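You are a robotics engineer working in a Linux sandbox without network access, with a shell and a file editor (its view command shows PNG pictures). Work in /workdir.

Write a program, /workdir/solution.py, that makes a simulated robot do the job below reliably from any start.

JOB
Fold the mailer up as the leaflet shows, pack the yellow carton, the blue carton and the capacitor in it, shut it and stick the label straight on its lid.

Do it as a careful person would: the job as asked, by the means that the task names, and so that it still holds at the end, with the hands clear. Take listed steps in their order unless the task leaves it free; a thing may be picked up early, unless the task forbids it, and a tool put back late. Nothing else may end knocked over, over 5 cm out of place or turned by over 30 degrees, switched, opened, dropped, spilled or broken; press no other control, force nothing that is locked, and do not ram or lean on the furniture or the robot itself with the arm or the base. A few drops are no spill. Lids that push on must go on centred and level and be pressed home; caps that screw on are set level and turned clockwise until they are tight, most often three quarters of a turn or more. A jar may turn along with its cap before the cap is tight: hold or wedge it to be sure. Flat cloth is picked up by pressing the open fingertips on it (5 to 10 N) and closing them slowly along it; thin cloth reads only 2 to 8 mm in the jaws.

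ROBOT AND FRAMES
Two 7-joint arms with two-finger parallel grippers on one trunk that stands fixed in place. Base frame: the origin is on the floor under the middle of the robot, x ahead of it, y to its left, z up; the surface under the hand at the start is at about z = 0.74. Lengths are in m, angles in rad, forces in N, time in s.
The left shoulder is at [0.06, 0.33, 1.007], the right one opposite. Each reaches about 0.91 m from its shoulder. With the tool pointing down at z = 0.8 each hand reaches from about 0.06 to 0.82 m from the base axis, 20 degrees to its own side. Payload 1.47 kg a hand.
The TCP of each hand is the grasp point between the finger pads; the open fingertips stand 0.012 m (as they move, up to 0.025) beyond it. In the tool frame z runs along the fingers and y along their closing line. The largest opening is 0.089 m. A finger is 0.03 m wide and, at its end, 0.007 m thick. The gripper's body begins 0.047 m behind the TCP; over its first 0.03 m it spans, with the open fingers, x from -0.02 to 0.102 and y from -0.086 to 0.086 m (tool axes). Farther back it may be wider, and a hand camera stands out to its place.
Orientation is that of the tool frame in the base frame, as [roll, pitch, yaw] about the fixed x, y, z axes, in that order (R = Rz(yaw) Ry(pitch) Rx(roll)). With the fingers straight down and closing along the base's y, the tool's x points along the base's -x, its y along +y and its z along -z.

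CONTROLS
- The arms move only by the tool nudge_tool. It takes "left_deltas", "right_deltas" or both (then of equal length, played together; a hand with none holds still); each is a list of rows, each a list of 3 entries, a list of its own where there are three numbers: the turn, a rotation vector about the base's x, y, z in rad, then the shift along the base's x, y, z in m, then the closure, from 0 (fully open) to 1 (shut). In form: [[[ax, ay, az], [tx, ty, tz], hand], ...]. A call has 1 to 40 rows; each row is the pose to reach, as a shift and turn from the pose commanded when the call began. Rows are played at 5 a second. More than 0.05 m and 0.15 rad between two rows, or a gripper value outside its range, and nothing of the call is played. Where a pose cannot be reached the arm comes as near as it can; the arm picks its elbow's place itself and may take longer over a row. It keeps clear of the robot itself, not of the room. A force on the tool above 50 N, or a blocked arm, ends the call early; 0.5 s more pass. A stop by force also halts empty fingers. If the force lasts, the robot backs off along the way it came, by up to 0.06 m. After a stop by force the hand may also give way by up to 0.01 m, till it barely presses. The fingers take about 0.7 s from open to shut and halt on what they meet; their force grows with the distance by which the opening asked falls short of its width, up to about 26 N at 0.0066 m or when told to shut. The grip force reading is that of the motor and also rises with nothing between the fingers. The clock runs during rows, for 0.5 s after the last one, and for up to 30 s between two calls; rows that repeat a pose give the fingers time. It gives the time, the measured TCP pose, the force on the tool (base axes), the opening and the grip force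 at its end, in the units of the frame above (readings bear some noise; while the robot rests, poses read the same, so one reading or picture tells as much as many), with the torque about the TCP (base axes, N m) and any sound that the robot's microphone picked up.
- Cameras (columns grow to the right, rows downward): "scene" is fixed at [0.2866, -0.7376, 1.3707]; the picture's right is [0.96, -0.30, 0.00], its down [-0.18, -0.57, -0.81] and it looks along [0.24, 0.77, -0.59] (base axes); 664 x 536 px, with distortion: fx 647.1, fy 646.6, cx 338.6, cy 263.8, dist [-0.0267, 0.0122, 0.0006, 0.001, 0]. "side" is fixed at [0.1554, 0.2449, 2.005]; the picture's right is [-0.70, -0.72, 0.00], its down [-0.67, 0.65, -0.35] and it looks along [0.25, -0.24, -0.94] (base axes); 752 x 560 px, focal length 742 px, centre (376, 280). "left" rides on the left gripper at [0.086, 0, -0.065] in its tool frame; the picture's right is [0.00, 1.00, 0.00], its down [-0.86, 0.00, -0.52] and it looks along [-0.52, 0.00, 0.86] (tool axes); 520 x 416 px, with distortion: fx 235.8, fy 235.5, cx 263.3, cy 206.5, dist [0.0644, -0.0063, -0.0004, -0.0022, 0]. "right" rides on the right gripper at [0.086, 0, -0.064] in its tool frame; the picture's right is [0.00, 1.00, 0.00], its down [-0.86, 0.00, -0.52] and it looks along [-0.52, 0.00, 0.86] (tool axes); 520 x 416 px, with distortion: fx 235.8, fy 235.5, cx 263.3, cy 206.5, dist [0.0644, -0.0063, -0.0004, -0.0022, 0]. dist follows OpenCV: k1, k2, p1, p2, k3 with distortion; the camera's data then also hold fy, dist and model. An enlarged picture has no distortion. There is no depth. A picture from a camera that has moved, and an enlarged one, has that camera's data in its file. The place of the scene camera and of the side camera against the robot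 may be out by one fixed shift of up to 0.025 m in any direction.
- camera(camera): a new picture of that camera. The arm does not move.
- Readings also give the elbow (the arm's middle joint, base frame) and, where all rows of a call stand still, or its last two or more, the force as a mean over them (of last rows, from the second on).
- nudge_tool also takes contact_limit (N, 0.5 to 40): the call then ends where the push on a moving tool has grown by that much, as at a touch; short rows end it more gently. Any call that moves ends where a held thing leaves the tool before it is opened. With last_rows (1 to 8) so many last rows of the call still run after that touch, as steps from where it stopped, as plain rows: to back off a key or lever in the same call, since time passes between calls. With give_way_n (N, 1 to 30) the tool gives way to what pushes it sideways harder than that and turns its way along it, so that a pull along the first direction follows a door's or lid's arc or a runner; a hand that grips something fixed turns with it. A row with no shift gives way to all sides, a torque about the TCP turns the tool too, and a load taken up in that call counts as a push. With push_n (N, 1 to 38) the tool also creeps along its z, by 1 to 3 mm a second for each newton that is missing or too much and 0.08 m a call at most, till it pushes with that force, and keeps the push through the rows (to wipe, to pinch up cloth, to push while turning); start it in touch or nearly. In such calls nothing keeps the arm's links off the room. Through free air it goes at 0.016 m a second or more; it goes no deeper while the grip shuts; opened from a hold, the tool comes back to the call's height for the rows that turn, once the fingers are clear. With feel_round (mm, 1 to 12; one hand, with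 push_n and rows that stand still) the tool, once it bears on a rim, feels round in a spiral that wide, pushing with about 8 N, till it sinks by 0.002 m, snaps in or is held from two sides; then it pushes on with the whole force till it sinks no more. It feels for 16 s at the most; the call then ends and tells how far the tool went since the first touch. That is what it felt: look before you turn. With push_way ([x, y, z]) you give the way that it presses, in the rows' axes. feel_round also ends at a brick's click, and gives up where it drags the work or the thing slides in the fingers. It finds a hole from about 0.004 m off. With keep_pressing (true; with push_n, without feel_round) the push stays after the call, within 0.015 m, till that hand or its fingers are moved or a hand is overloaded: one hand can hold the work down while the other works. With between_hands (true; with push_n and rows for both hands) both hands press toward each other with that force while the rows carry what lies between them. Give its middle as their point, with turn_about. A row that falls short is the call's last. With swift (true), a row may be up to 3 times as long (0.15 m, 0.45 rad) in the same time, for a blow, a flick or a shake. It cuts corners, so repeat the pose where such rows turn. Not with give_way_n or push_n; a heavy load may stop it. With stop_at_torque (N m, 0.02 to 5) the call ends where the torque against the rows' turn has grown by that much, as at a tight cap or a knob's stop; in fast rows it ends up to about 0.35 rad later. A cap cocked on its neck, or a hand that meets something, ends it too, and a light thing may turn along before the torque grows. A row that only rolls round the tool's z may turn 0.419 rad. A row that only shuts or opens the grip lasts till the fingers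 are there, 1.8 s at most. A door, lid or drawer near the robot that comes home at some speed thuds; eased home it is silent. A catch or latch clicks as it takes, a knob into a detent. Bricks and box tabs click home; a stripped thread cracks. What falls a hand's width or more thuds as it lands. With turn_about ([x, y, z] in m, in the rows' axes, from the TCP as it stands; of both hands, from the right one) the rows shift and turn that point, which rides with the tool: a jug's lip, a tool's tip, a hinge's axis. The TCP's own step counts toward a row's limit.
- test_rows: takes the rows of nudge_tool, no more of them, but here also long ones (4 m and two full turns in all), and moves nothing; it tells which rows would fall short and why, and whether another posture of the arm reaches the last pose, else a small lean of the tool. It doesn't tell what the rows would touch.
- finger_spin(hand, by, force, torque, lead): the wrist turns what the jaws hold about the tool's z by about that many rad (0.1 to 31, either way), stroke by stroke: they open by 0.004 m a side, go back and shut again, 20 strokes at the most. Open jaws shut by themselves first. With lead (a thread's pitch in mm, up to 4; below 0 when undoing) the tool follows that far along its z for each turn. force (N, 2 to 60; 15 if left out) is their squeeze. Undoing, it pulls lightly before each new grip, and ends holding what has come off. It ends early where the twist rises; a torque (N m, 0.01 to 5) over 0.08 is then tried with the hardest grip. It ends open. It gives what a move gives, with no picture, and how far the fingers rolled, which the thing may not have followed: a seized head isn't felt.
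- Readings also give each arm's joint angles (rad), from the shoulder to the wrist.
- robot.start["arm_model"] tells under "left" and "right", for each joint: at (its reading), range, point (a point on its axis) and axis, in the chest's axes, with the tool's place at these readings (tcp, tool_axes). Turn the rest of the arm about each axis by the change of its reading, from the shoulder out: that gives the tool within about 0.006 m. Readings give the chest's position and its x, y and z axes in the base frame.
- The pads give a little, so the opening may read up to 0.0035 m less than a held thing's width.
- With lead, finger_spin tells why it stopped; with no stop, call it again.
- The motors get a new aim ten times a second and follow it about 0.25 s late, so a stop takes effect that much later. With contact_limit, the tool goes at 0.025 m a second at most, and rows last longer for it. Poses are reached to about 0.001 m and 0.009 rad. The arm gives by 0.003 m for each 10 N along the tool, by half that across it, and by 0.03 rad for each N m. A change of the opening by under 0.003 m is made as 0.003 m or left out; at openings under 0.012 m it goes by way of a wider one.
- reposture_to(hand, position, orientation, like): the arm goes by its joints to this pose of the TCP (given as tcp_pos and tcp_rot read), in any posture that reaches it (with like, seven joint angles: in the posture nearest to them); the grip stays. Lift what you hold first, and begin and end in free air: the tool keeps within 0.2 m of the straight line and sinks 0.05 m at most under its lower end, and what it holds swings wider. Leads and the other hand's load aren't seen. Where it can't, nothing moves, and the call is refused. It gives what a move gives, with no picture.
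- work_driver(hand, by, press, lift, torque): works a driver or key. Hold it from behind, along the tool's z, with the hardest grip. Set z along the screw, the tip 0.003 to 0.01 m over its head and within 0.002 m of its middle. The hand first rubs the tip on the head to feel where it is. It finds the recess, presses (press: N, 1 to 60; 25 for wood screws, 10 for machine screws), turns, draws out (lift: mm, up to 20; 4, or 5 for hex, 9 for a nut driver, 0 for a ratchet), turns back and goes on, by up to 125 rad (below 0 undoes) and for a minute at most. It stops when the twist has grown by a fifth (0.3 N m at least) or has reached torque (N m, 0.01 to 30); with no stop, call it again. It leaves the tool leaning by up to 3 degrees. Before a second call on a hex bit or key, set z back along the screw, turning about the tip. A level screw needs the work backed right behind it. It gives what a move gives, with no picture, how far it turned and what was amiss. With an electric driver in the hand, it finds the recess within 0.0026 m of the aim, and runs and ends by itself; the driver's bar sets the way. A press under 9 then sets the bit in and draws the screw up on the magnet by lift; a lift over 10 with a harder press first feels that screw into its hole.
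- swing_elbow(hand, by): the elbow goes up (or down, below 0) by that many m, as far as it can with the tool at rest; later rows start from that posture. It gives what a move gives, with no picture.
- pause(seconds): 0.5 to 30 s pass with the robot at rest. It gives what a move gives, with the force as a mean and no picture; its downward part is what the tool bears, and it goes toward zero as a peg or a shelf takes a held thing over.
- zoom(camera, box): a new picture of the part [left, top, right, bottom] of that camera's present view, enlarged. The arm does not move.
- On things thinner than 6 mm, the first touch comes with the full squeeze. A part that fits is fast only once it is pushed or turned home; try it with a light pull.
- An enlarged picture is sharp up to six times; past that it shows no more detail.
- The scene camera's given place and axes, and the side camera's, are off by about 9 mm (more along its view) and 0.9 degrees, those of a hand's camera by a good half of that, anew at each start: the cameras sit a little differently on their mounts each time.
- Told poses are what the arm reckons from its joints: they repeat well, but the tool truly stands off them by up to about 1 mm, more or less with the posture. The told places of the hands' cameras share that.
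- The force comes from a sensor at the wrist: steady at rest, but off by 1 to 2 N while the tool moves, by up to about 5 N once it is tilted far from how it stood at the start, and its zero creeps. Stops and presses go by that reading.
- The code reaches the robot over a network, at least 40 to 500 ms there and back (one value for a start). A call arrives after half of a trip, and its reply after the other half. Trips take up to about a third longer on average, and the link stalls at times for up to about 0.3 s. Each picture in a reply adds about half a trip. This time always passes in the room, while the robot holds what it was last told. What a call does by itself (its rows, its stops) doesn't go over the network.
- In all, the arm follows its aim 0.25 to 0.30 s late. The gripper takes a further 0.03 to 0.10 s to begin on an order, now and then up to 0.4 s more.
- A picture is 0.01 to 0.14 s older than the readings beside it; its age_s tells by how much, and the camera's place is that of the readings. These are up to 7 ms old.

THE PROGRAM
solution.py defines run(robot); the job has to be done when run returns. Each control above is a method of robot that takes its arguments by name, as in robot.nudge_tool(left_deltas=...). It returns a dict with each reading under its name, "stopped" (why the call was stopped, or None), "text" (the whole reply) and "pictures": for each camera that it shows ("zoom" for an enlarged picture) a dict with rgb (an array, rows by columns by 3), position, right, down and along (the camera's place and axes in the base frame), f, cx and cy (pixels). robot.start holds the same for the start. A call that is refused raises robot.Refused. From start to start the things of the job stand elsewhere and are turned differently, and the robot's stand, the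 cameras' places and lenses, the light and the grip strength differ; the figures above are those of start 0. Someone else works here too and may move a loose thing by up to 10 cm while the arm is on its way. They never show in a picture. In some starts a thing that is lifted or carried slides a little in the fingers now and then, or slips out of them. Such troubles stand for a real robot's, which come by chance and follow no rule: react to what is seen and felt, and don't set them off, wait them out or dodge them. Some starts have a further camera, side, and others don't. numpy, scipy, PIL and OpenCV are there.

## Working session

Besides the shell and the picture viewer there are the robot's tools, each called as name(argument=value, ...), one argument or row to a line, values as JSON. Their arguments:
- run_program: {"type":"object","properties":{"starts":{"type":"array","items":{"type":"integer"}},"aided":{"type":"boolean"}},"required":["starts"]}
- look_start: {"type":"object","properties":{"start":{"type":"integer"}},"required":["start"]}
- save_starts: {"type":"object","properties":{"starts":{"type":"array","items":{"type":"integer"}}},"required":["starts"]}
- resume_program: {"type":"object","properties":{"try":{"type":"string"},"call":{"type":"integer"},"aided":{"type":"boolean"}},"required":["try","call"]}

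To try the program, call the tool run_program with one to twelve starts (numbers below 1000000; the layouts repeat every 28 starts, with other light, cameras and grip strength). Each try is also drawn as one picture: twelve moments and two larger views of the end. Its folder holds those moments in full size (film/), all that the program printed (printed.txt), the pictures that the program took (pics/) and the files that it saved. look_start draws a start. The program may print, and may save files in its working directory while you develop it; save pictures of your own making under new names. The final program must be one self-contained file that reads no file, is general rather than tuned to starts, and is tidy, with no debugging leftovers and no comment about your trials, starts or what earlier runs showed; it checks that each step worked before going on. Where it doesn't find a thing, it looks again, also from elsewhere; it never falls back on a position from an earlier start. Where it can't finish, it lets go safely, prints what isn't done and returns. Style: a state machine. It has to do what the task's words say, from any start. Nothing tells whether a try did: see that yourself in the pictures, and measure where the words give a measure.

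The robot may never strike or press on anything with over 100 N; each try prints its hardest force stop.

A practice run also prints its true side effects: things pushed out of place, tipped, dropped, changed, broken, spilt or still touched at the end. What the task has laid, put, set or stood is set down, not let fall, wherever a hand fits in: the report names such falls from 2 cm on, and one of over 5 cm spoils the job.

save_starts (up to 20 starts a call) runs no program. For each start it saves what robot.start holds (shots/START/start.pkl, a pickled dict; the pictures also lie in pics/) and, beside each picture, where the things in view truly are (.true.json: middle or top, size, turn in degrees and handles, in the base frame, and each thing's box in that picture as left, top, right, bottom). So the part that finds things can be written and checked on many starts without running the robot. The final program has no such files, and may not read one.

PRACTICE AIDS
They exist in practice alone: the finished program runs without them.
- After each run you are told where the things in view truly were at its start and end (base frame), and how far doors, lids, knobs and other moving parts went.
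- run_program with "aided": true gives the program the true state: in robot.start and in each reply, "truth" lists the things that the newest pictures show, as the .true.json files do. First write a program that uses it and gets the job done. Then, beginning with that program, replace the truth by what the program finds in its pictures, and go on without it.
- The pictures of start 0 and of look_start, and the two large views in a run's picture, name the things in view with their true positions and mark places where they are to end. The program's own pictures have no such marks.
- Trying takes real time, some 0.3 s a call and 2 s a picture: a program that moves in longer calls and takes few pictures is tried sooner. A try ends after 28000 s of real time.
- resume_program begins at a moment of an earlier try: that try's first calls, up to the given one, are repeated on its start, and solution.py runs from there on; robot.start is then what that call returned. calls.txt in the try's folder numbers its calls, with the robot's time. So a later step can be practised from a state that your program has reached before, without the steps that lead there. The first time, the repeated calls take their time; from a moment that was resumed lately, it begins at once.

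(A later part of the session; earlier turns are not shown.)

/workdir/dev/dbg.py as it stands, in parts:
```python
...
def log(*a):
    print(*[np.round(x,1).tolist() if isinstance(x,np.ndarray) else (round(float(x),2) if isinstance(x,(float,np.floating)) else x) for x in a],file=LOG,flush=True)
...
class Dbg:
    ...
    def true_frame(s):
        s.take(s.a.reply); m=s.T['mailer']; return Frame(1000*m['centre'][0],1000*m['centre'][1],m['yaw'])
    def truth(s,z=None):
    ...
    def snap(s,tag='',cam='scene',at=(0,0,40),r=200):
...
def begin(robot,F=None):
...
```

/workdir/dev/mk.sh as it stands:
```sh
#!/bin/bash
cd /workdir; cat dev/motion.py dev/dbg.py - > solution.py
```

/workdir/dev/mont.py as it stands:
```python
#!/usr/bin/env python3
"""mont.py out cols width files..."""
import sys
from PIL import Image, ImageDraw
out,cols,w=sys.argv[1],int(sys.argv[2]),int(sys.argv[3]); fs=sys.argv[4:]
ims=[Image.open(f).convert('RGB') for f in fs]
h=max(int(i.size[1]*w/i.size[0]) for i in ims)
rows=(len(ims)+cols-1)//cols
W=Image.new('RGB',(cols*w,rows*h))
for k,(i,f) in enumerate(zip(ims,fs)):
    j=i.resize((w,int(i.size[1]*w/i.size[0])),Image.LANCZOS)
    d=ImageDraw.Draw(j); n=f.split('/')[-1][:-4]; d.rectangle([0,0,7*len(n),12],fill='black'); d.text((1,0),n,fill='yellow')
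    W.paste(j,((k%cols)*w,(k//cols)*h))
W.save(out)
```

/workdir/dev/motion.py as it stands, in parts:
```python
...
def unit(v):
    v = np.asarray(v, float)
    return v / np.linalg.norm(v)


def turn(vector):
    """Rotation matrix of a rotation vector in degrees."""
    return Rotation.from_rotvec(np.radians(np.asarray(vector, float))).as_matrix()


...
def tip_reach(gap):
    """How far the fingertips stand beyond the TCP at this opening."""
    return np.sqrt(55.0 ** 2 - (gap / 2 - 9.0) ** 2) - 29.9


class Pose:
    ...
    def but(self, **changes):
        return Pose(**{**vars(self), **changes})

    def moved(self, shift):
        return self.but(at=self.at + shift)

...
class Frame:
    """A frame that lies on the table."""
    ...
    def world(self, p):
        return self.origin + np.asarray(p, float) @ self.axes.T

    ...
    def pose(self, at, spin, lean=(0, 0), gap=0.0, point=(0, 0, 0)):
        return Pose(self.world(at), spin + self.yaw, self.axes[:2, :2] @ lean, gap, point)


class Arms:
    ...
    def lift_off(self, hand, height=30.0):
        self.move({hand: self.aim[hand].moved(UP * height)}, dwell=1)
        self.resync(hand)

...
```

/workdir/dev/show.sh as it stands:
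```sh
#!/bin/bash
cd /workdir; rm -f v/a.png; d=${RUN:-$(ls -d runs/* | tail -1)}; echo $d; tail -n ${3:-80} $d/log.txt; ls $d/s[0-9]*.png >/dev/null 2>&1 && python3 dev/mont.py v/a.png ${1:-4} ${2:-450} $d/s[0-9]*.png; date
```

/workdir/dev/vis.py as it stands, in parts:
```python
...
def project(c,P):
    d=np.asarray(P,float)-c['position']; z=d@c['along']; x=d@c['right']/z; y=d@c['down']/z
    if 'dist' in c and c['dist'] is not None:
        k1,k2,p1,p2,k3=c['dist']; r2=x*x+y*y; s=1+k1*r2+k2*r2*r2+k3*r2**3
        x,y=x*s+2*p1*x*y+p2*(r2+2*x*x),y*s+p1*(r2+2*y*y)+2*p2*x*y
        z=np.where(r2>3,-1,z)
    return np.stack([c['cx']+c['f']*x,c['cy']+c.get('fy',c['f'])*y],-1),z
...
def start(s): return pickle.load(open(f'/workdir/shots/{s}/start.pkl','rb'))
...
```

run_program(
  starts=[24],
  aided=true,
)

```text
start 24: the program ran to its end; ended at 36 s after 23 calls; force stops 0; side effects: sp box is still touched; picture: runs/020_start24/film.png
truly, at the start (base frame, m): mailer middle [0.459, -0.003, 0.741], turned -90.0 degrees; yellow carton middle [0.593, 0.233, 0.749], turned 115.0 degrees; mailer inside top [0.463, -0.003, 0.743], turned -90.0 degrees; blue carton middle [0.627, 0.369, 0.748], turned -101.0 degrees; capacitor middle [0.706, 0.151, 0.749], turned 141.0 degrees; label middle [0.548, -0.341, 0.816], turned -77.0 degrees; mailer left inner wall middle [0.457, 0.177, 0.741], turned to -0.0 degrees (shut 90.0, open 0.0); mailer left wall top middle [0.458, 0.145, 0.741], turned to -0.0 degrees (shut 90.0, open 0.0); mailer left outer wall middle [0.458, 0.112, 0.741], turned to -0.0 degrees (shut 90.0, open 0.0); mailer right front ear middle [0.38, -0.109, 0.741], turned to -0.0 degrees (shut 90.0, open 0.0); mailer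 left front ear middle [0.378, 0.101, 0.741], turned to -0.0 degrees (shut 90.0, open 0.0); mailer right outer wall middle [0.459, -0.119, 0.741], turned to -0.0 degrees (shut 90.0, open 0.0); mailer front wall middle [0.378, -0.004, 0.741], turned to -0.0 degrees (shut 90.0, open 0.0); mailer right wall top middle [0.459, -0.152, 0.741], turned to -0.0 degrees (shut 90.0, open 0.0); mailer left back ear middle [0.537, 0.102, 0.741], turned to 0.0 degrees (shut 90.0, open 0.0); mailer right inner wall middle [0.46, -0.184, 0.741], turned to -0.0 degrees (shut 90.0, open 0.0)
truly, at the end (base frame, m): mailer middle [0.476, -0.005, 0.741], turned -89.0 degrees; yellow carton middle [0.593, 0.233, 0.749], turned 115.0 degrees; mailer inside top [0.48, -0.005, 0.743], turned -89.0 degrees; blue carton middle [0.627, 0.369, 0.748], turned -101.0 degrees; capacitor middle [0.706, 0.151, 0.749], turned 141.0 degrees; label middle [0.548, -0.341, 0.816], turned -77.0 degrees; mailer back wall middle [0.557, -0.004, 0.741], turned to 0.0 degrees (shut 90.0, open 0.0); mailer front wall middle [0.395, -0.006, 0.746], turned to 7.9 degrees (shut 90.0, open 0.0); mailer left outer wall middle [0.474, 0.11, 0.742], turned to 0.1 degrees (shut 90.0, open 0.0); mailer left back ear middle [0.554, 0.1, 0.742], turned to 0.3 degrees (shut 90.0, open 0.0); mailer right front ear middle [0.398, -0.111, 0.745], turned to 0.0 degrees (shut 90.0, open 0.0); mailer left wall top middle [0.474, 0.143, 0.742], turned to -0.0 degrees (shut 90.0, open 0.0); mailer left front ear middle [0.395, 0.099, 0.745], turned to 0.3 degrees (shut 90.0, open 0.0); mailer right outer wall middle [0.477, -0.121, 0.742], turned to 0.0 degrees (shut 90.0, open 0.0); mailer right back ear middle [0.556, -0.109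, 0.742], turned to 0.1 degrees (shut 90.0, open 0.0); mailer lid middle [0.636, -0.003, 0.742], turned to -0.0 degrees (shut 90.0, open 0.0)
truly, parts that move: mailer left inner wall turns from 90 (shut) to 0 (open) degrees: -0 at the start, -0 to -0 on the way, -0 at the end; mailer left wall top turns from 90 (shut) to 0 (open) degrees: -0 at the start, -0 to -0 on the way, -0 at the end; mailer left outer wall turns from 90 (shut) to 0 (open) degrees: -0 at the start, -0 to 0.1 on the way, 0.1 at the end; mailer right front ear turns from 90 (shut) to 0 (open) degrees: -0 at the start, -0 to -0 on the way, 0 at the end; mailer left front ear turns from 90 (shut) to 0 (open) degrees: -0 at the start, -0 to 0.3 on the way, 0.3 at the end; mailer right outer wall turns from 90 (shut) to 0 (open) degrees: -0 at the start, -0 to -0 on the way, 0 at the end; mailer front wall turns from 90 (shut) to 0 (open) degrees: -0 at the start, -0.1 to 26.1 on the way, 7.9 at the end; mailer right wall top turns from 90 (shut) to 0 (open) degrees: -0 at the start, -0 to -0 on the way, 0 at the end
```

```bash
cd /workdir && dev/show.sh 3 600; cat $(ls -d runs/* | tail -1)/calls.txt | cut -c1-100 | head -14
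```

```text
runs/020_start24
up t 2.4 l [-149.8, -0.3, 249.9] [-0.0, -0.2, -0.1] r [199.1, -0.1, 250.5] [-0.1, 0.1, 0.2] | M[0, 0, 1] y0 t0 
press t 7.0 l [0.4, 0.2, 3.2] [-1.8, -2.7, 7.4] r [199.2, -0.3, 250.5] [-0.0, -0.0, 0.0] | M[0, 0, 1] y0 t0 
drag t 8.3 l [2.0, 13.8, 3.5] [-0.6, -0.2, 2.0] r [199.4, -0.0, 250.5] [0.2, 0.2, -0.1] | M[2, 14, 1] y0 t0 stopped in row 3 (left hand): the held thing left the tool; the commanded pose is now the 
   snap drag M[2, 14, 2] y0 t0
[473.0, -5.0, 740.0] -90.0
hold t 16.5 l [-15.6, 20.4, 3.3] [1.0, -3.8, 30.0] r [197.2, -14.6, 250.7] [-0.1, 0.1, 0.0] | M[0, 1, 1] y0 t0 
   snap hold M[0, 1, 1] y0 t0
[474.0, -5.0, 740.0] -90.0
[-1.0, 0.0, 0.3]
free t 21.1 l [-15.6, 19.5, 3.3] [0.7, -3.9, 30.7] r [30.1, -115.7, 5.8] [-0.2, 0.4, 0.1] | M[0, 0, 1] y0 t0 
down t 22.4 l [-15.6, 19.5, 3.3] [0.8, -3.9, 30.6] r [30.3, -115.6, -0.4] [-0.2, 0.2, 0.1] | M[0, 0, 1] y0 t0 
edge t 24.5 l [-15.7, 19.6, 3.3] [0.9, -3.4, 30.2] r [30.1, -109.4, -0.3] [0.2, -9.6, 4.1] | M[0, 0, 1] y0 t0 
a5 t 26.0 l [-15.7, 20.3, 3.4] [1.0, -3.0, 30.1] r [30.3, -108.9, 2.6] [0.7, -6.9, -0.8] | M[0, 0, 1] y0 t0 F=3 
a10 t 27.5 l [-15.7, 20.5, 3.4] [1.1, -2.8, 29.9] r [30.6, -108.1, 7.2] [0.7, -7.7, -1.2] | M[0, 1, 1] y0 t0 F=7 
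   snap a10 M[0, 1, 1] y0 t0 F=7
a15 t 29.4 l [-15.6, 20.7, 3.4] [1.2, -2.5, 29.8] r [30.6, -107.1, 12.0] [0.3, -7.1, -1.9] | M[0, 1, 1] y0 t0 F=12 
a20 t 30.9 l [-15.6, 20.9, 3.4] [1.3, -2.2, 29.6] r [30.7, -105.9, 16.6] [0.1, -7.3, -2.1] | M[0, 1, 1] y1 t0 F=16 
a25 t 32.4 l [-15.8, 21.0, 3.3] [1.5, -1.9, 29.4] r [31.1, -104.0, 21.8] [0.1, -7.8, -1.3] | M[0, 1, 1] y1 t0 F=22 
a30 t 33.9 l [-15.8, 21.1, 3.3] [1.5, -1.6, 29.2] r [31.0, -102.2, 26.2] [1.6, -8.9, -0.2] | M[0, 1, 1] y1 t0 F=26 
   snap a30 M[0, 1, 1] y1 t0 F=26
off t 35.9 l [-15.8, 21.2, 3.3] [1.4, -1.6, 29.4] r [30.4, -124.9, 40.0] [0.0, 0.1, 0.2] | M[0, 2, 1] y1 t0 F=8 
   snap end M[0, 2, 1] y1 t0 F=8
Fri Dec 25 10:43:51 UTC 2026
1 2.4 s nudge_tool
2 5.1 s nudge_tool
3 7.0 s nudge_tool
4 8.3 s nudge_tool
5 9.4 s nudge_tool
6 9.6 s camera
7 9.8 s zoom
8 12.6 s nudge_tool
9 16.5 s nudge_tool
10 16.7 s zoom
11 21.1 s nudge_tool
12 22.4 s nudge_tool
13 24.5 s nudge_tool
14 26.0 s nudge_tool
```

View /workdir/v/a.png

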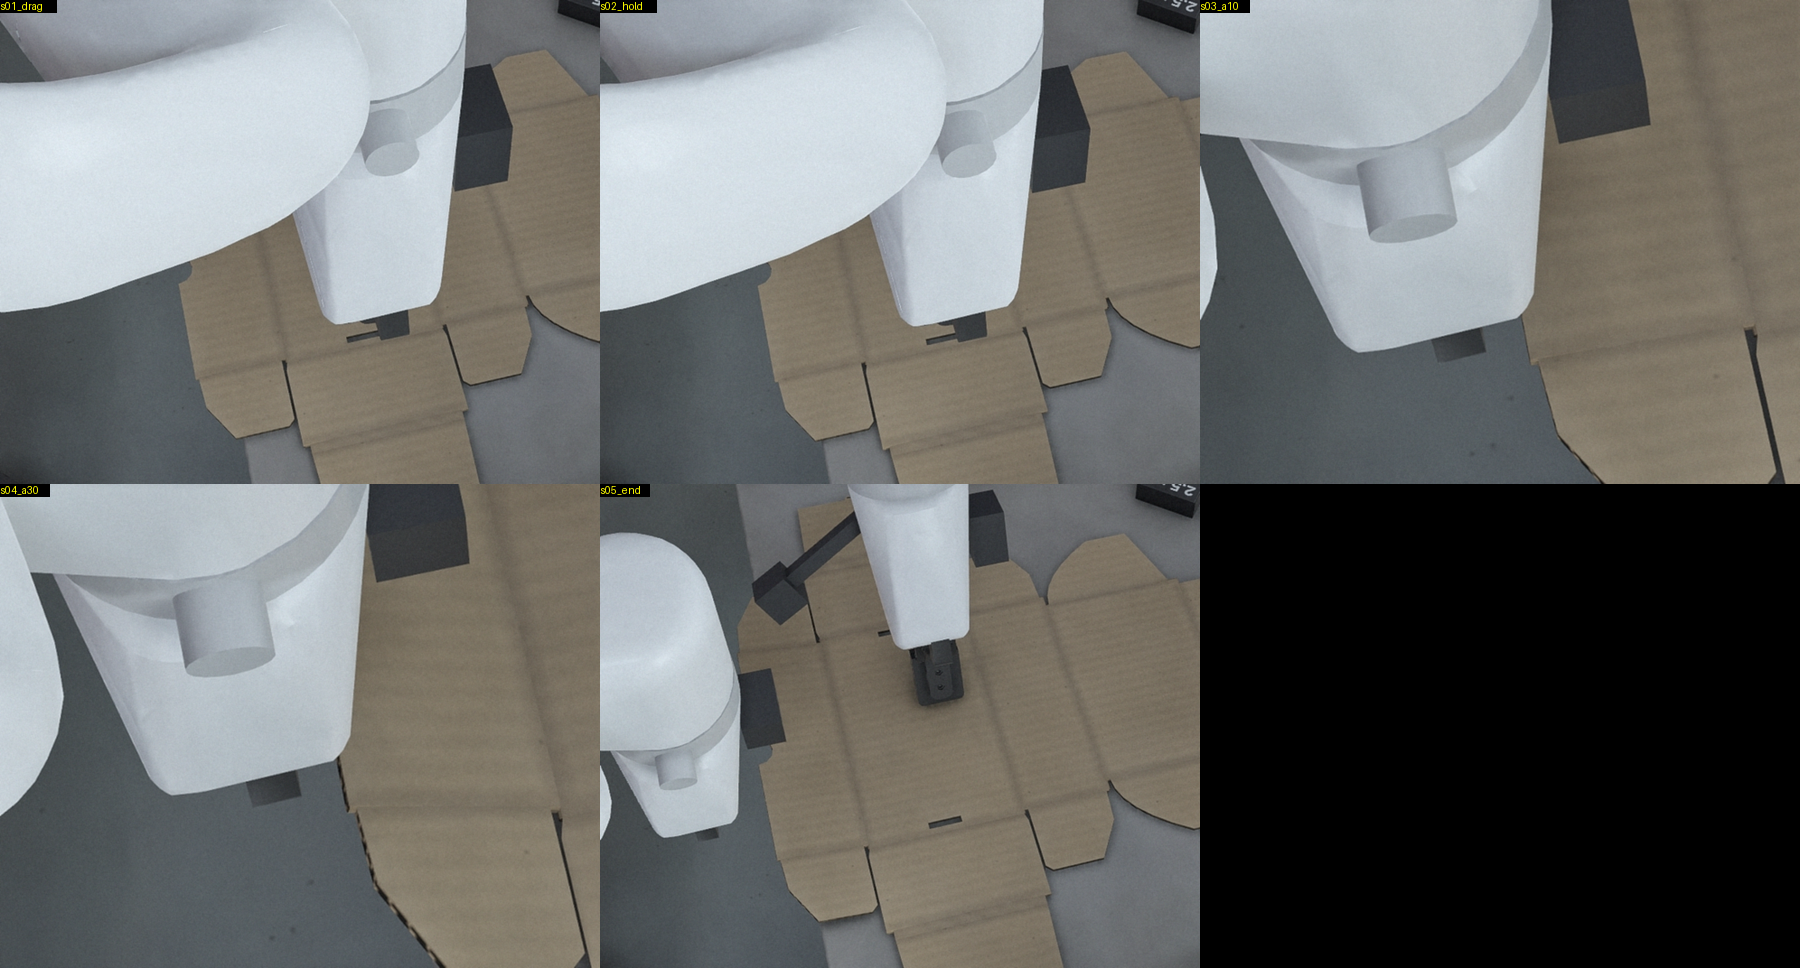

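```bash
cd /workdir
dev/mk.sh <<'EOF'
def view(F,at,spin,dist,lean=(0,0),gap=89):
    p=F.pose(at,spin,lean,gap)
    return p.but(point=np.array([86,0,-65-tip_reach(gap)])+dist*unit([-.52,0,.86]))
def run(robot):
    a,d,go=begin(robot); F=d.F; P=F.pose
    go('up',left=P((-150,0,250),-90,gap=89),right=P((250,0,250),270,gap=89))
    go(left=[P((0,0,60),-90,gap=89),P((0,0,4),-90,gap=89)])
    go('drag',left=a.aim['left'].moved([70,0,0]),step=5,dwell=2,push_n=8,push_way=[0,0,-1])
    log(a.reply['text'][:300])
    a.lift_off('left'); d.snap('drag')
    F=d.F=d.true_frame(); P=F.pose; log(F.origin,F.yaw)
    go(left=P((-300,0,250),-90,gap=89))
    for k,(at,sp,ds) in enumerate([((0,60,0),270,330),((0,60,0),180,330),((0,60,0),90,330)]):
        go('v',right=view(F,at,sp,ds)); robot.camera(camera='right')
    for k,at in enumerate([(130,0,0),(60,-60,0),(70,100,0),(60,200,0)]):
        go('v',right=view(F,at,270,170,(0,20))); robot.camera(camera='right'); robot.zoom(camera='right',box=[130,40,390,248])
    go(right=P((250,0,250),270,gap=89))
    log(d.truth(robot.camera(camera='scene')))
EOF
```

```text
(no output)
```

run_program(
  starts=[24],
  aided=true,
)

```text
start 24: the program ran to its end; ended at 38 s after 27 calls; force stops 0; side effects: none; picture: runs/021_start24/film.png
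truly, at the start (base frame, m): mailer middle [0.459, -0.003, 0.741], turned -90.0 degrees; yellow carton middle [0.593, 0.233, 0.749], turned 115.0 degrees; mailer inside top [0.463, -0.003, 0.743], turned -90.0 degrees; blue carton middle [0.627, 0.369, 0.748], turned -101.0 degrees; capacitor middle [0.706, 0.151, 0.749], turned 141.0 degrees; label middle [0.548, -0.341, 0.816], turned -77.0 degrees; mailer left inner wall middle [0.457, 0.177, 0.741], turned to -0.0 degrees (shut 90.0, open 0.0); mailer left wall top middle [0.458, 0.145, 0.741], turned to -0.0 degrees (shut 90.0, open 0.0); mailer left outer wall middle [0.458, 0.112, 0.741], turned to -0.0 degrees (shut 90.0, open 0.0); mailer right front ear middle [0.38, -0.109, 0.741], turned to -0.0 degrees (shut 90.0, open 0.0); mailer left front ear middle [0.378, 0.101, 0.741], turned to -0.0 degrees (shut 90.0, open 0.0); mailer right outer wall middle [0.459, -0.119, 0.741], turned to -0.0 degrees (shut 90.0, open 0.0); mailer front wall middle [0.378, -0.004, 0.741], turned to -0.0 degrees (shut 90.0, open 0.0); mailer right wall top middle [0.459, -0.152, 0.741], turned to -0.0 degrees (shut 90.0, open 0.0); mailer left back ear middle [0.537, 0.102, 0.741], turned to 0.0 degrees (shut 90.0, open 0.0); mailer right inner wall middle [0.46, -0.184, 0.741], turned to -0.0 degrees (shut 90.0, open 0.0)
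truly, at the end (base frame, m): mailer middle [0.514, -0.004, 0.742], turned -89.0 degrees; yellow carton middle [0.593, 0.233, 0.749], turned 115.0 degrees; mailer inside top [0.518, -0.004, 0.743], turned -89.0 degrees; blue carton middle [0.627, 0.369, 0.748], turned -101.0 degrees; capacitor middle [0.706, 0.151, 0.749], turned 141.0 degrees; label middle [0.548, -0.341, 0.816], turned -77.0 degrees; mailer left inner wall middle [0.512, 0.176, 0.742], turned to -0.0 degrees (shut 90.0, open 0.0); mailer right inner wall middle [0.516, -0.185, 0.742], turned to 0.0 degrees (shut 90.0, open 0.0); label feeder middle [0.595, -0.33, 0.777], turned -77.0 degrees; mailer right wall top middle [0.515, -0.153, 0.742], turned to 0.0 degrees (shut 90.0, open 0.0); mailer left wall top middle [0.513, 0.144, 0.742], turned to -0.0 degrees (shut 90.0, open 0.0); mailer right front ear middle [0.435, -0.11, 0.742], turned to 0.3 degrees (shut 90.0, open 0.0); mailer right outer wall middle [0.515, -0.12, 0.742], turned to 0.1 degrees (shut 90.0, open 0.0); mailer left outer wall middle [0.513, 0.111, 0.742], turned to 0.2 degrees (shut 90.0, open 0.0); mailer left front ear middle [0.433, 0.1, 0.742], turned to 0.3 degrees (shut 90.0, open 0.0); mailer left back ear middle [0.593, 0.101, 0.742], turned to 0.0 degrees (shut 90.0, open 0.0)
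truly, parts that move: mailer left inner wall turns from 90 (shut) to 0 (open) degrees: -0 at the start, -0 to -0 on the way, -0 at the end; mailer left wall top turns from 90 (shut) to 0 (open) degrees: -0 at the start, -0 to -0 on the way, -0 at the end; mailer left outer wall turns from 90 (shut) to 0 (open) degrees: -0 at the start, -0 to 0.2 on the way, 0.2 at the end; mailer right front ear turns from 90 (shut) to 0 (open) degrees: -0 at the start, -0 to 0.3 on the way, 0.3 at the end; mailer left front ear turns from 90 (shut) to 0 (open) degrees: -0 at the start, -0 to 0.3 on the way, 0.3 at the end; mailer right outer wall turns from 90 (shut) to 0 (open) degrees: -0 at the start, -0 to 0.1 on the way, 0.1 at the end; mailer front wall turns from 90 (shut) to 0 (open) degrees: -0 at the start, -0 to 0.2 on the way, 0.2 at the end; mailer right wall top turns from 90 (shut) to 0 (open) degrees: -0 at the start, -0 to -0 on the way, 0 at the end
```

```bash
cd /workdir && r=$(ls -d runs/* | tail -1); cat $r/log.txt | cut -c1-200; ls $r/pics; cat $r/calls.txt | tr '\n' ';'; python3 dev/mont.py v/a.png 4 480 $r/pics/*right*.png $r/pics/*zoom*.png
```

```text
up t 1.9 l [-149.9, -0.3, 249.9] [-0.2, 0.0, -0.1] r [250.4, -0.2, 249.3] [-0.6, 0.2, -0.1] | M[0, 0, 1] y0 t0 
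drag t 8.3 l [0.3, 69.2, 0.4] [0.3, -2.5, 6.1] r [249.9, -0.5, 249.7] [-0.1, 0.0, 0.0] | M[1, 55, 1] y1 t0 
time: 8.3
left_tcp_pos: [0.5282, -0.0033, 0.7525]
left_tcp_rot: [-3.14, 0.002, 3.138]
left_force: [-2.5, -0.4, 5.7]
left_mean force: [-2.53, -0.26, 6.08]
left_torque: [-0.04, 0.01, 0.0]
left_finger_gap: 0.0907
left_grip_force: 2.5
left_joint angles: [0.705, 0.646, -0.098, 1.794, 0.093, 0.705, -2.587
   snap drag M[1, 55, 2] y1 t0
[514.0, -4.0, 740.0] -89.0
v t 15.3 l [-300.2, 0.1, 249.6] [-0.1, 0.2, 0.0] r [-0.1, 61.0, 0.3] [-0.1, 0.0, 0.3] | M[0, 0, 2] y0 t0 
v t 18.8 l [-300.3, 0.1, 249.7] [-0.1, -0.1, 0.0] r [0.5, 59.3, -0.2] [-0.0, -0.1, -0.4] | M[0, 0, 2] y0 t0 
v t 22.2 l [-300.3, 0.1, 249.7] [-0.1, 0.0, -0.1] r [0.3, 59.6, 0.2] [-0.2, 0.3, -0.1] | M[0, 0, 2] y0 t0 
v t 28.2 l [-300.2, 0.1, 249.7] [-0.0, -0.1, 0.0] r [130.5, -1.0, 0.0] [0.0, 0.0, -0.3] | M[0, 0, 2] y0 t0 
v t 30.1 l [-300.5, -0.2, 249.6] [-0.0, -0.2, -0.2] r [60.5, -60.1, 0.1] [-0.1, 0.3, -0.5] | M[0, 0, 2] y0 t0 
v t 32.6 l [-300.5, -0.2, 249.7] [-0.2, -0.2, 0.0] r [69.6, 99.7, 0.1] [-0.3, 0.3, 0.4] | M[0, 0, 2] y0 t0 
v t 34.1 l [-300.4, -0.3, 249.6] [-0.2, -0.1, 0.0] r [69.6, 104.2, -0.0] [0.3, -0.0, -0.2] | M[0, 0, 2] y0 t0  right hand out of reach, approached as far as the arm can: row 1 (row 1: the arm is stret
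M[0, 0, 2] y0 t0
000_left.json
000_left.png
000_right.json
000_right.png
000_scene.json
000_scene.png
000_side.json
000_side.png
006_scene.json
006_scene.png
007_zoom.json
007_zoom.png
011_right.json
011_right.png
013_right.json
013_right.png
016_right.json
016_right.png
019_right.json
019_right.png
020_zoom.json
020_zoom.png
022_right.json
022_right.png
023_zoom.json
023_zoom.png
025_right.json
025_right.png
026_zoom.json
026_zoom.png
029_right.json
029_right.png
030_zoom.json
030_zoom.png
032_scene.json
032_scene.png
1 1.9 s nudge_tool;2 4.4 s nudge_tool;3 8.3 s nudge_tool;4 9.4 s nudge_tool;5 9.6 s camera;6 9.8 s zoom;7 13.0 s nudge_tool;8 15.3 s nudge_tool;9 15.5 s camera;10 18.8 s nudge_tool;11 19.0 s camera;12 22.2 s nudge_tool;13 22.4 s camera;14 28.2 s nudge_tool;15 28.4 s camera;16 28.6 s zoom;17 30.1 s nudge_tool;18 30.2 s camera;19 30.5 s zoom;20 32.6 s nudge_tool;21 32.8 s camera;22 33.0 s zoom;23 34.1 s nudge_tool;24 34.3 s camera;25 34.5 s zoom;26 37.8 s nudge_tool;27 37.9 s camera;
```

View /workdir/v/a.png

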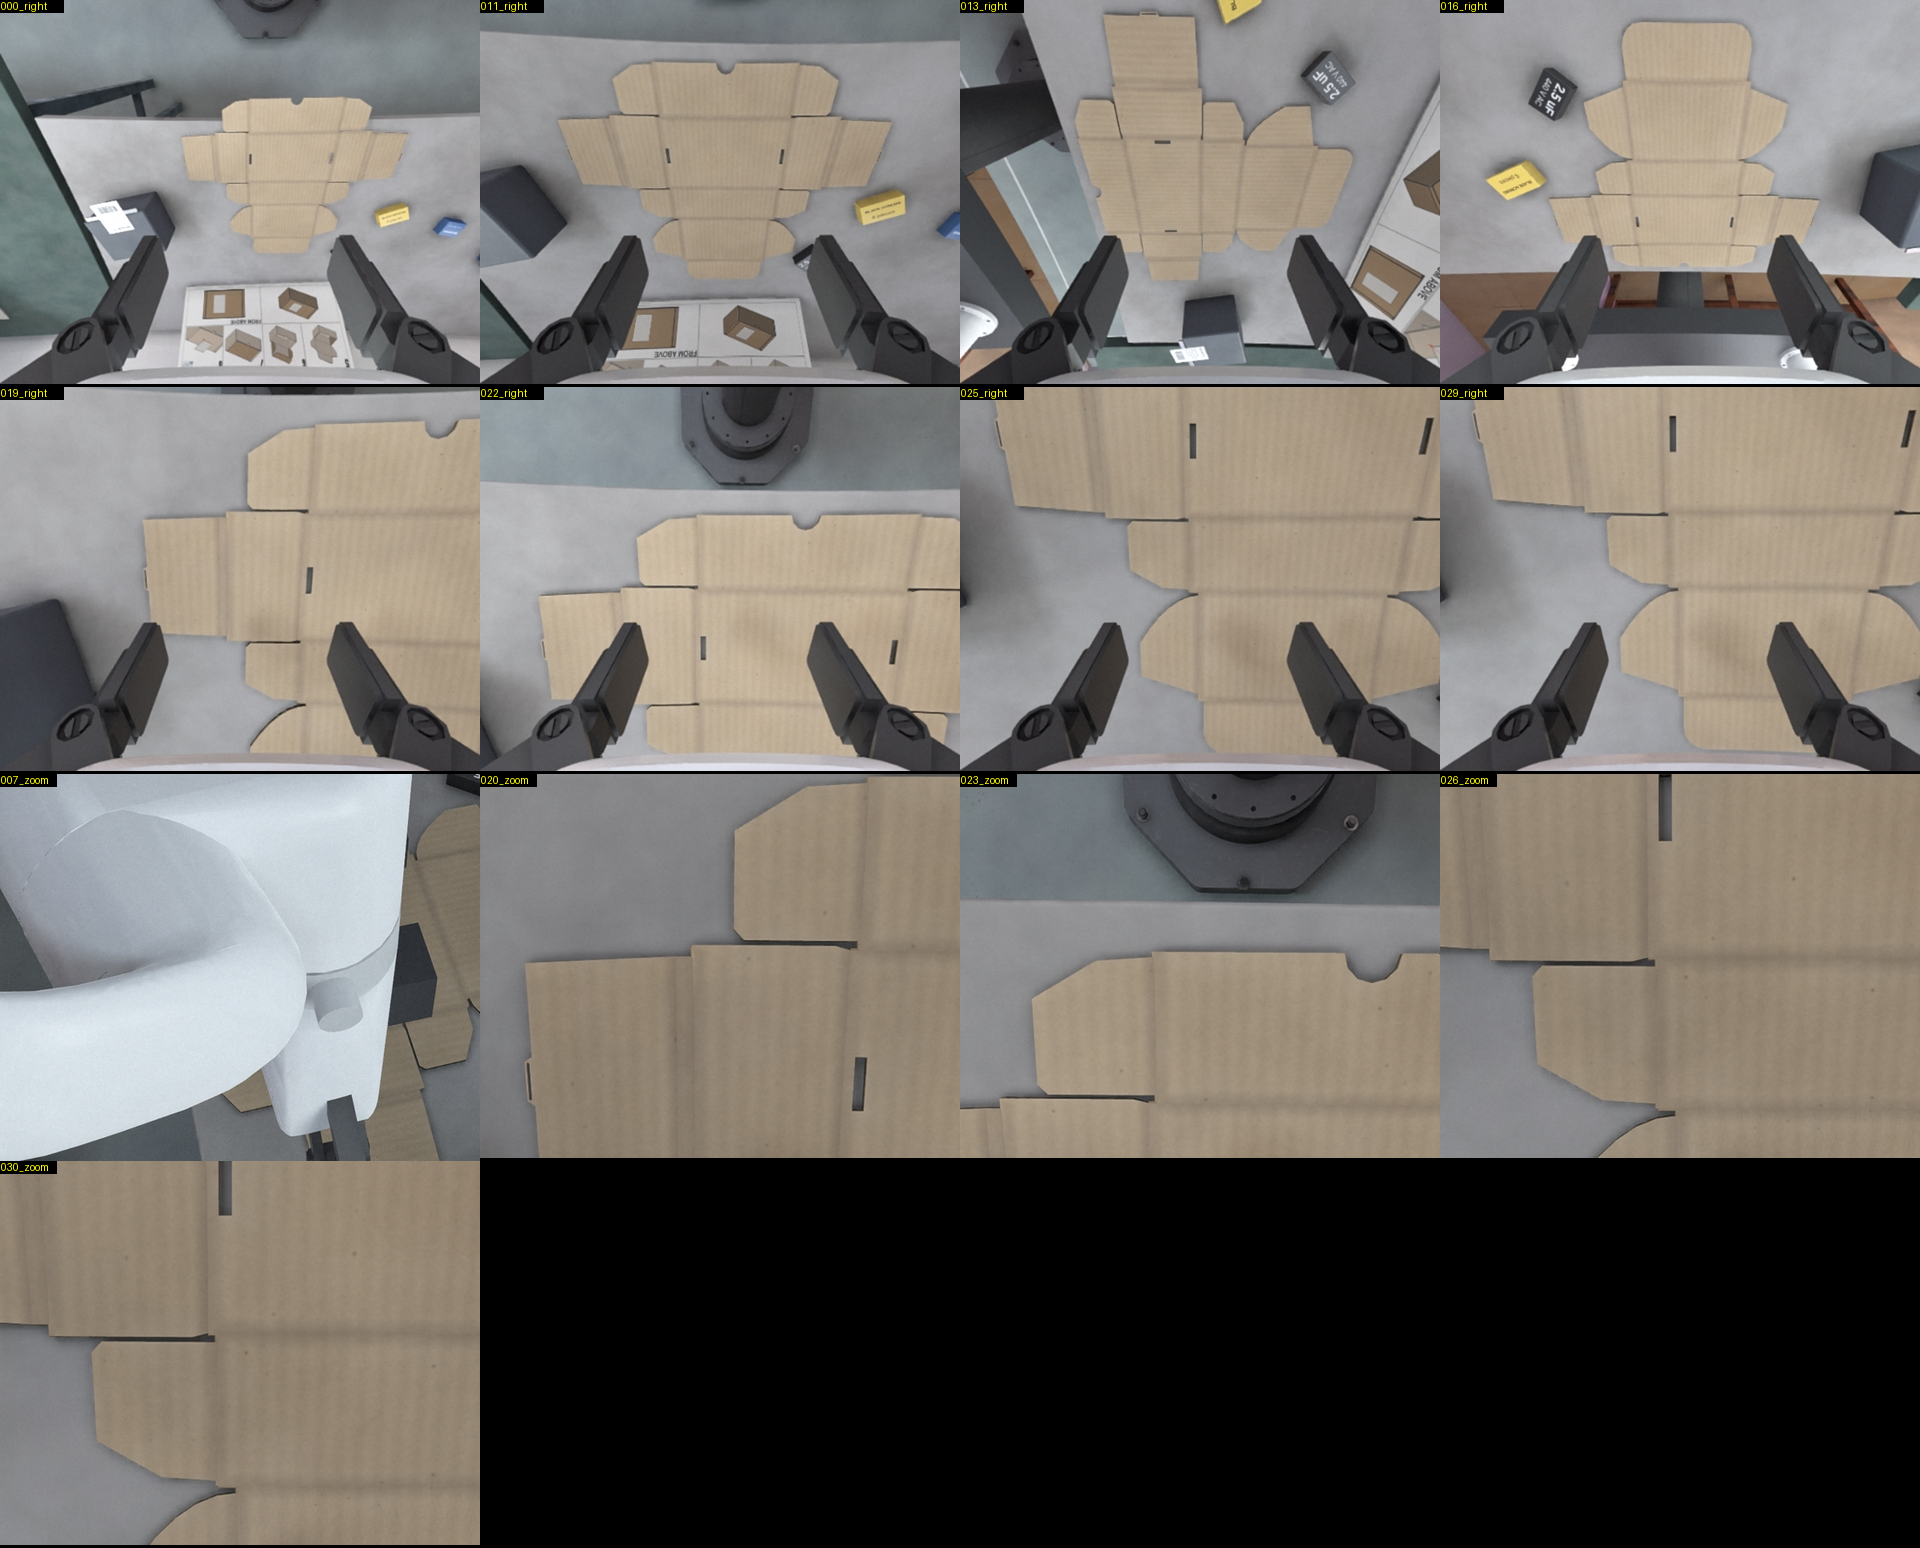

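```bash
cd /workdir && cat runs/021_start24/pics/020_zoom.json; echo; cat runs/021_start24/pics/019_right.json; cat > dev/pics.py <<'EOF'
import json, numpy as np, cv2
from PIL import Image
def load(path):
    path=path[:-4] if path.endswith('.png') else path
    j=json.load(open(path+'.json')); j['rgb']=np.array(Image.open(path+'.png').convert('RGB'))
    for k in ('position','right','down','along'): j[k]=np.array(j[k])
    return j
EOF
python3 - <<'EOF'
import sys; sys.path.insert(0,'dev')
from pics import *; from vis import project
c=load('runs/021_start24/pics/020_zoom'); print(c['rgb'].shape)
import pickle
d=pickle.load(open('shots/24/start.pkl','rb')); print({k:(v if k!='rgb' else v.shape) for k,v in d['pictures']['right'].items()}); print(d.keys())
EOF
```

```text
{"position": [0.4832, -0.1335, 0.9071], "right": [-0.0186, 0.9998, -0.0019], "down": [0.9819, 0.0185, 0.1887], "along": [0.1887, 0.0017, -0.9821], "f": 481.2, "cx": 265.4, "cy": 331.3, "age_s": 0.046}
{"position": [0.4831, -0.1336, 0.9071], "right": [-0.0191, 0.9998, -0.0016], "down": [0.9819, 0.019, 0.1886], "along": [0.1886, 0.0021, -0.9821], "f": 235.8, "cx": 263.3, "cy": 206.5, "fy": 235.5, "dist": [0.0644, -0.0063, -0.0004, -0.0022, 0], "model": "radial", "age_s": 0.05}(417, 520, 3)
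{'position': array([ 0.2944, -0.0924,  1.1405]), 'right': array([0.0013, 1.    , 0.0025]), 'down': array([ 0.8562, -0.0025,  0.5166]), 'along': array([ 0.5166,  0.0014, -0.8562]), 'f': 235.8, 'cx': 263.3, 'cy': 206.5, 'fy': 235.5, 'dist': array([ 0.0644, -0.0063, -0.0004, -0.0022,  0.    ]), 'model': 'radial', 'age_s': 0.028, 'rgb': (416, 520, 3)}
dict_keys(['stopped', 'text', 'time', 'left_tcp_pos', 'left_tcp_rot', 'left_force', 'left_torque', 'left_finger_gap', 'left_grip_force', 'left_joint angles', 'left_elbow', 'right_tcp_pos', 'right_tcp_rot', 'right_force', 'right_torque', 'right_finger_gap', 'right_grip_force', 'right_joint angles', 'right_elbow', 'chest position', 'chest axes', 'pictures', 'arm_model'])
```

```bash
cd /workdir && cat > /tmp/rect.py <<'EOF'
import sys; sys.path.insert(0,'/workdir/dev')
from pics import *; from vis import project
from motion import *
from scipy.optimize import least_squares
from scipy.ndimage import map_coordinates, gaussian_filter
R='/workdir/runs/021_start24/pics/'
names=['011_right','013_right','016_right','019_right','022_right','025_right','020_zoom','023_zoom','026_zoom']
C=[load(R+n) for n in names]
def corr(c,x):
    c=dict(c); A=np.stack([c['right'],c['down'],c['along']],1)
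    c['position']=c['position']+A@x[:3]/1000; A=A@turn(x[3:6]); c['right'],c['down'],c['along']=A.T
    c['f']=c['f']*(1+x[6]/100)
    if 'fy' in c: c['fy']=c['fy']*(1+x[6]/100)
    return c
F=Frame(514,-4,-89)
def rect(c,u0,u1,v0,v1,res,F):
    U,V=np.meshgrid(np.arange(u0,u1,res),np.arange(v1,v0,-res))
    uv,d=project(c,F.world(np.stack([U,V,np.full_like(U,3)],-1))/1000); uv[d<=0]=-10
    return cv2.remap(c['rgb'],uv[...,0].astype('f4'),uv[...,1].astype('f4'),cv2.INTER_CUBIC)
if __name__=='__main__':
    # photometric alignment of the views on the card
    U,V=np.meshgrid(np.arange(-220,220,1.),np.arange(-125,275,1.)); P=F.world(np.stack([U,V,np.full_like(U,3)],-1))/1000
    x=np.zeros(7)
    for s in (4,2,1):
        K=[]
        for c in C[:6]:
            im=c['rgb'].astype(float); k=np.clip(((im[...,0]-im[...,2])/(im.sum(-1)+1)*3-0.05)/0.2,0,1); ok=cv2.erode((im.mean(-1)>95).astype('u1')|(cv2.morphologyEx((im.mean(-1)<=95).astype('u1'),cv2.MORPH_OPEN,np.ones((9,9)))==0),np.ones((15,15)))
            K.append((gaussian_filter(k,s),ok))
        def samp(x,i,j=0):
            uv,d=project(corr(C[i],x),P[::2,::2]); return map_coordinates(K[i][j].astype(float),[uv[...,1],uv[...,0]],order=1)
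        W=np.array([samp(x,i,1)>0.99 for i in range(6)])
        def res(x):
            S=np.array([samp(x,i) for i in range(6)]); m=(S*W).sum(0)/np.maximum(W.sum(0),1)
            return np.r_[((S-m)*W).ravel(),x*[.02,.02,.02,.1,.1,.1,3]]
        x=least_squares(res,x,diff_step=None,x_scale=[1,1,1,.2,.2,.2,.2],loss='soft_l1',f_scale=0.3,max_nfev=15).x; print(s,x.round(2))
    np.save('/tmp/x.npy',x)
    ims=[rect(corr(c,x),-220,220,-125,275,0.5,F) for c in C[:3]]
    Image.fromarray(np.hstack(ims)).resize((1980,600)).save('/workdir/v/a.png')
EOF
time python3 /tmp/rect.py
```

```text
4 [ -4.56  -0.33 -14.18  -0.03   0.28  -0.36  -1.22]
2 [ -4.56  -0.34 -14.19  -0.03   0.28  -0.36  -1.22]
1 [-4.590e+00 -3.700e-01 -1.416e+01 -1.000e-02  2.800e-01 -3.600e-01
 -1.220e+00]
real	0m5.560s
user	0m9.445s
sys	0m0.276s
```

View /workdir/v/a.png

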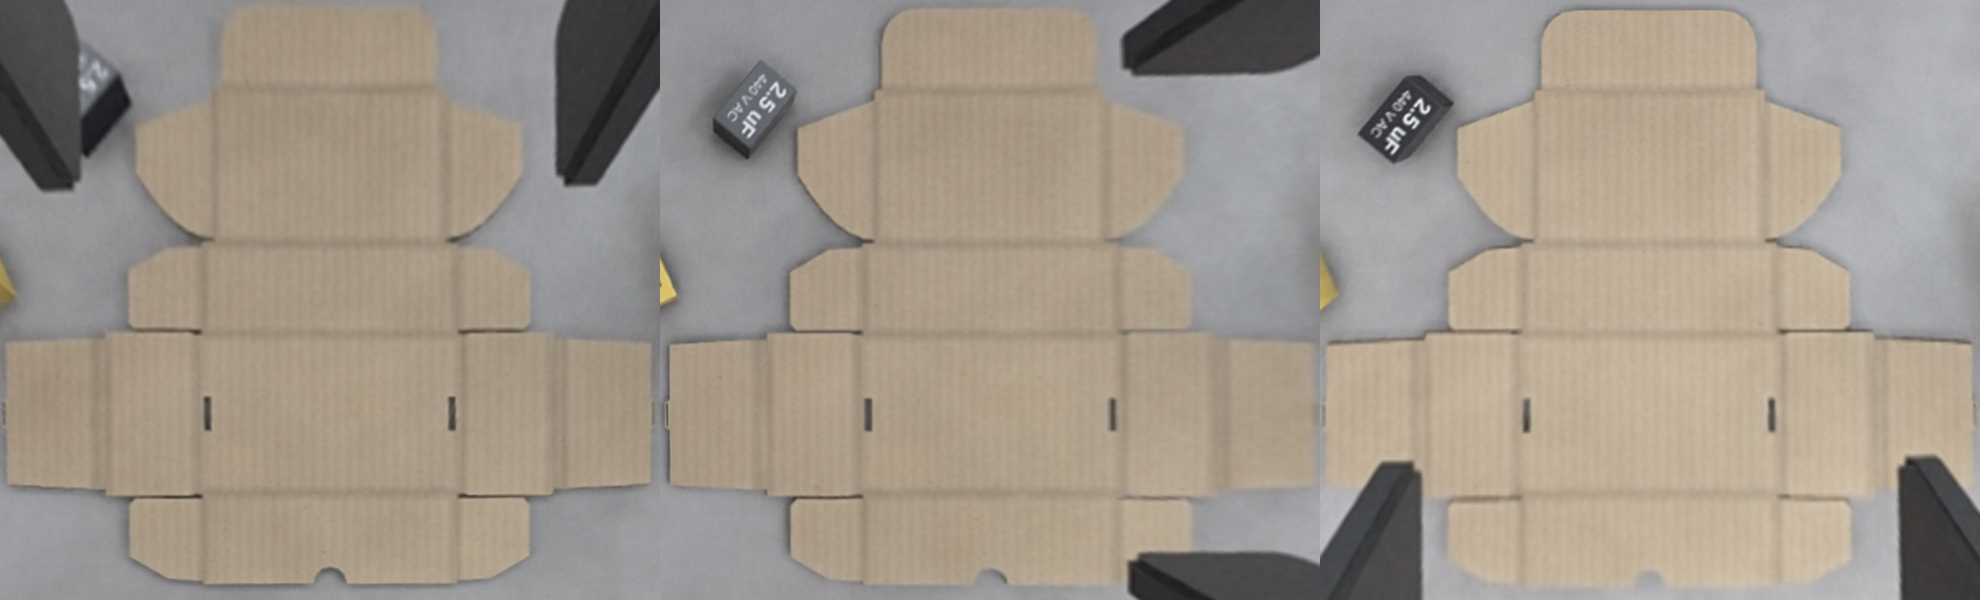

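```bash
cd /workdir && cat > /tmp/outl.py <<'EOF'
import sys; sys.path.insert(0,'/tmp')
from rect import *
V0=np.array([(0,-100.4),(7,-103),(10,-110.4),(82.4,-110.4),(82.5,-108.5),(105,-107),(129,-93),(129,-58),(126,-54.5),(82.4,-54.5),(85.8,-51.6),(91,-53),(144.9,-53),(145,-49.5),(208,-46.5),(208,-12),(211,-10),(211,10),(208,12),(208,46.5),(145,49.5),(144.9,53),(91,53),(85.8,51.6),(82.4,54.5),(126,54.5),(129,58),(129,93),(105,107),(82.5,108.5),(82.4,110.4),(74.7,112.5),(82,114),(92,119),(105,130),(116,145),(124,160),(124,183),(74.7,203),(74.7,210.2),(70,210.3),(70,243),(68.5,251),(64,257),(58,260.5),(50,262),(0,262)])
skip={8,9,10,15,16,17,22,23,24,29,30,31}
def pts(V):
    P=[];N=[];
    for i in range(len(V)-1):
        if i in skip: continue
        L=np.linalg.norm(V0[i+1]-V0[i]); 
        if L<4: continue
        t=np.linspace(1.5/L,1-1.5/L,max(2,int(L/3)))[:,None]; d=unit(V[i+1]-V[i])
        for s in (1,-1):
            P.append((V[i]+t*(V[i+1]-V[i]))*[s,1]); N.append(np.tile([d[1]*s,-d[0]],(len(t),1)))
    n=sum(map(len,P))
    for v in (-51.6,51.6,110.4,210.2):
        u=np.arange(-60,61,4.); P.append(np.c_[u,u*0+v]); N.append(np.tile([0,1.],(len(u),1)))
    for s in (1,-1):
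        for u,v0,v1 in ((85.8,20,45),(85.8,-45,-20),(82.4,-100,-62),(82.4,62,100),(74.7,122,195),(148.15,-42,42)):
            v=np.arange(v0,v1,3.); P.append(np.c_[v*0+u*s,v]); N.append(np.tile([1.,0],(len(v),1)))
    P=np.vstack(P);N=np.vstack(N)
    return np.c_[P,np.full(len(P),3.)],np.c_[N,np.zeros(len(P))],n
def unpack(x): return x[:7],Frame(*(np.array([514,-4,-89])+x[7:10])),V0+x[10:].reshape(-1,2)
x=np.zeros(10+V0.size); x[:7]=[-4.5,-.3,-5,0,.28,-.36,0]
for rng in (8,5,3,2,2):
    cx,F,V=unpack(x); P,N,n=pts(V); obs=[]
    for c in C:
        cc=corr(c,cx); im=c['rgb'].astype(float); ch=gaussian_filter(im[...,0]-im[...,2],0.7); lum=gaussian_filter(im.mean(-1),0.7)
        bad=cv2.dilate(cv2.morphologyEx((lum<85).astype('u1'),cv2.MORPH_OPEN,np.ones((9,9))),np.ones((21,21)))
        s=np.arange(-rng-3,rng+3.01,.2); uv,_=project(cc,F.world(P[:,None]+N[:,None]*s[:,None])/1000)
        g=lambda I: map_coordinates(I,[uv[...,1],uv[...,0]],order=1,cval=np.nan)
        a=g(ch); l=g(lum); ok=np.isfinite(a).all(1)&(g(bad.astype(float)).max(1)==0)
        a=np.nan_to_num(a); l=np.nan_to_num(l)
        sc=-np.gradient(gaussian_filter(a,(0,1.5)),axis=1); sc[n:]=-gaussian_filter(l,(0,8))[n:]
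        sc[:,np.abs(s)>rng]=-1e9; k=sc.argmax(1); ok&=np.abs(s[k])<rng-.3
        i=np.nonzero(ok)[0]; obs.append((i,uv[i,k[i]]))
    def res(x):
        cx,F,V=unpack(x); P,N,n=pts(V); r=[]
        for c,(i,q) in zip(C,obs):
            cc=corr(c,cx); T=np.cross(N[i],[0,0,1]); p=project(cc,F.world(P[i])/1000)[0]; t=project(cc,F.world(P[i]+T)/1000)[0]-p; m=project(cc,F.world(P[i]+N[i])/1000)[0]-p
            cr=lambda a,b:a[:,0]*b[:,1]-a[:,1]*b[:,0]
            r.append(cr(q-p,t)/cr(m,t)*np.where(i<n,1,.6))
        return np.r_[np.concatenate(r),x[:7]*[.05,.05,.05,.5,.5,.5,1],x[10:]*0.25]
    o=least_squares(res,x,loss='soft_l1',f_scale=0.4,max_nfev=6); x=o.x; print(rng,x[:10].round(2),np.median(np.abs(o.fun)).round(2))
cx,F,V=unpack(x); print([tuple(v) for v in V.round(1).tolist()])
S=8
im=[rect(corr(C[i],cx),*b,1/S,F) for i,b in ((6,(70,220,-115,15)),(8,(55,140,-5,125)))]
for j,b in zip(im,((70,220,-115,15),(55,140,-5,125))):
    for u in range(b[0]//10*10,b[1],10):
        for v in range(b[2]//10*10,b[3],10): cv2.circle(j,((u-b[0])*S,(b[3]-v)*S),1,(0,0,255),-1)
    for v in V: cv2.circle(j,(int((v[0]-b[0])*S),int((b[3]-v[1])*S)),2,(255,0,0),-1)
Image.fromarray(np.hstack(im)).save('/workdir/v/a.png')
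EOF
time python3 /tmp/outl.py
```

```text
8 [-1.52  0.27 -8.71  0.1  -0.18  0.01  0.04  0.82  0.85 -0.43] 0.28
5 [ -1.47  -0.02 -10.07   0.05  -0.2    0.02   0.42   0.75   0.97  -0.45] 0.28
3 [ -1.71   0.03 -10.02   0.06  -0.16  -0.     0.28   0.74   0.97  -0.42] 0.25
2 [-1.58  0.01 -9.81  0.05 -0.18 -0.    0.27  0.78  0.96 -0.43] 0.23
2 [-1.58  0.01 -9.85  0.06 -0.18 -0.    0.29  0.8   0.96 -0.43] 0.22
[(0.2, -99.8), (7.5, -102.6), (10.9, -110.8), (82.4, -110.7), (82.5, -108.9), (105.3, -107.1), (129.8, -92.8), (130.0, -58.8), (125.6, -55.0), (82.4, -54.5), (85.8, -51.6), (91.0, -52.3), (144.9, -53.3), (145.0, -49.4), (209.1, -46.0), (208.9, -12.0), (211.0, -10.0), (211.0, 10.0), (208.9, 12.0), (209.0, 46.1), (145.0, 49.1), (144.9, 53.2), (91.0, 51.6), (85.8, 51.6), (82.4, 54.5), (125.7, 54.8), (130.0, 58.9), (130.0, 92.6), (105.3, 106.9), (82.5, 108.6), (82.4, 110.4), (74.7, 112.5), (82.0, 113.9), (92.8, 118.3), (106.6, 129.8), (117.6, 144.2), (124.7, 155.7), (125.0, 186.0), (76.2, 203.5), (75.1, 209.4), (70.1, 212.2), (70.1, 242.6), (67.6, 250.6), (64.1, 256.2), (57.0, 261.0), (49.9, 262.9), (0.0, 262.8)]
real	0m8.632s
user	0m11.715s
sys	0m0.140s
```

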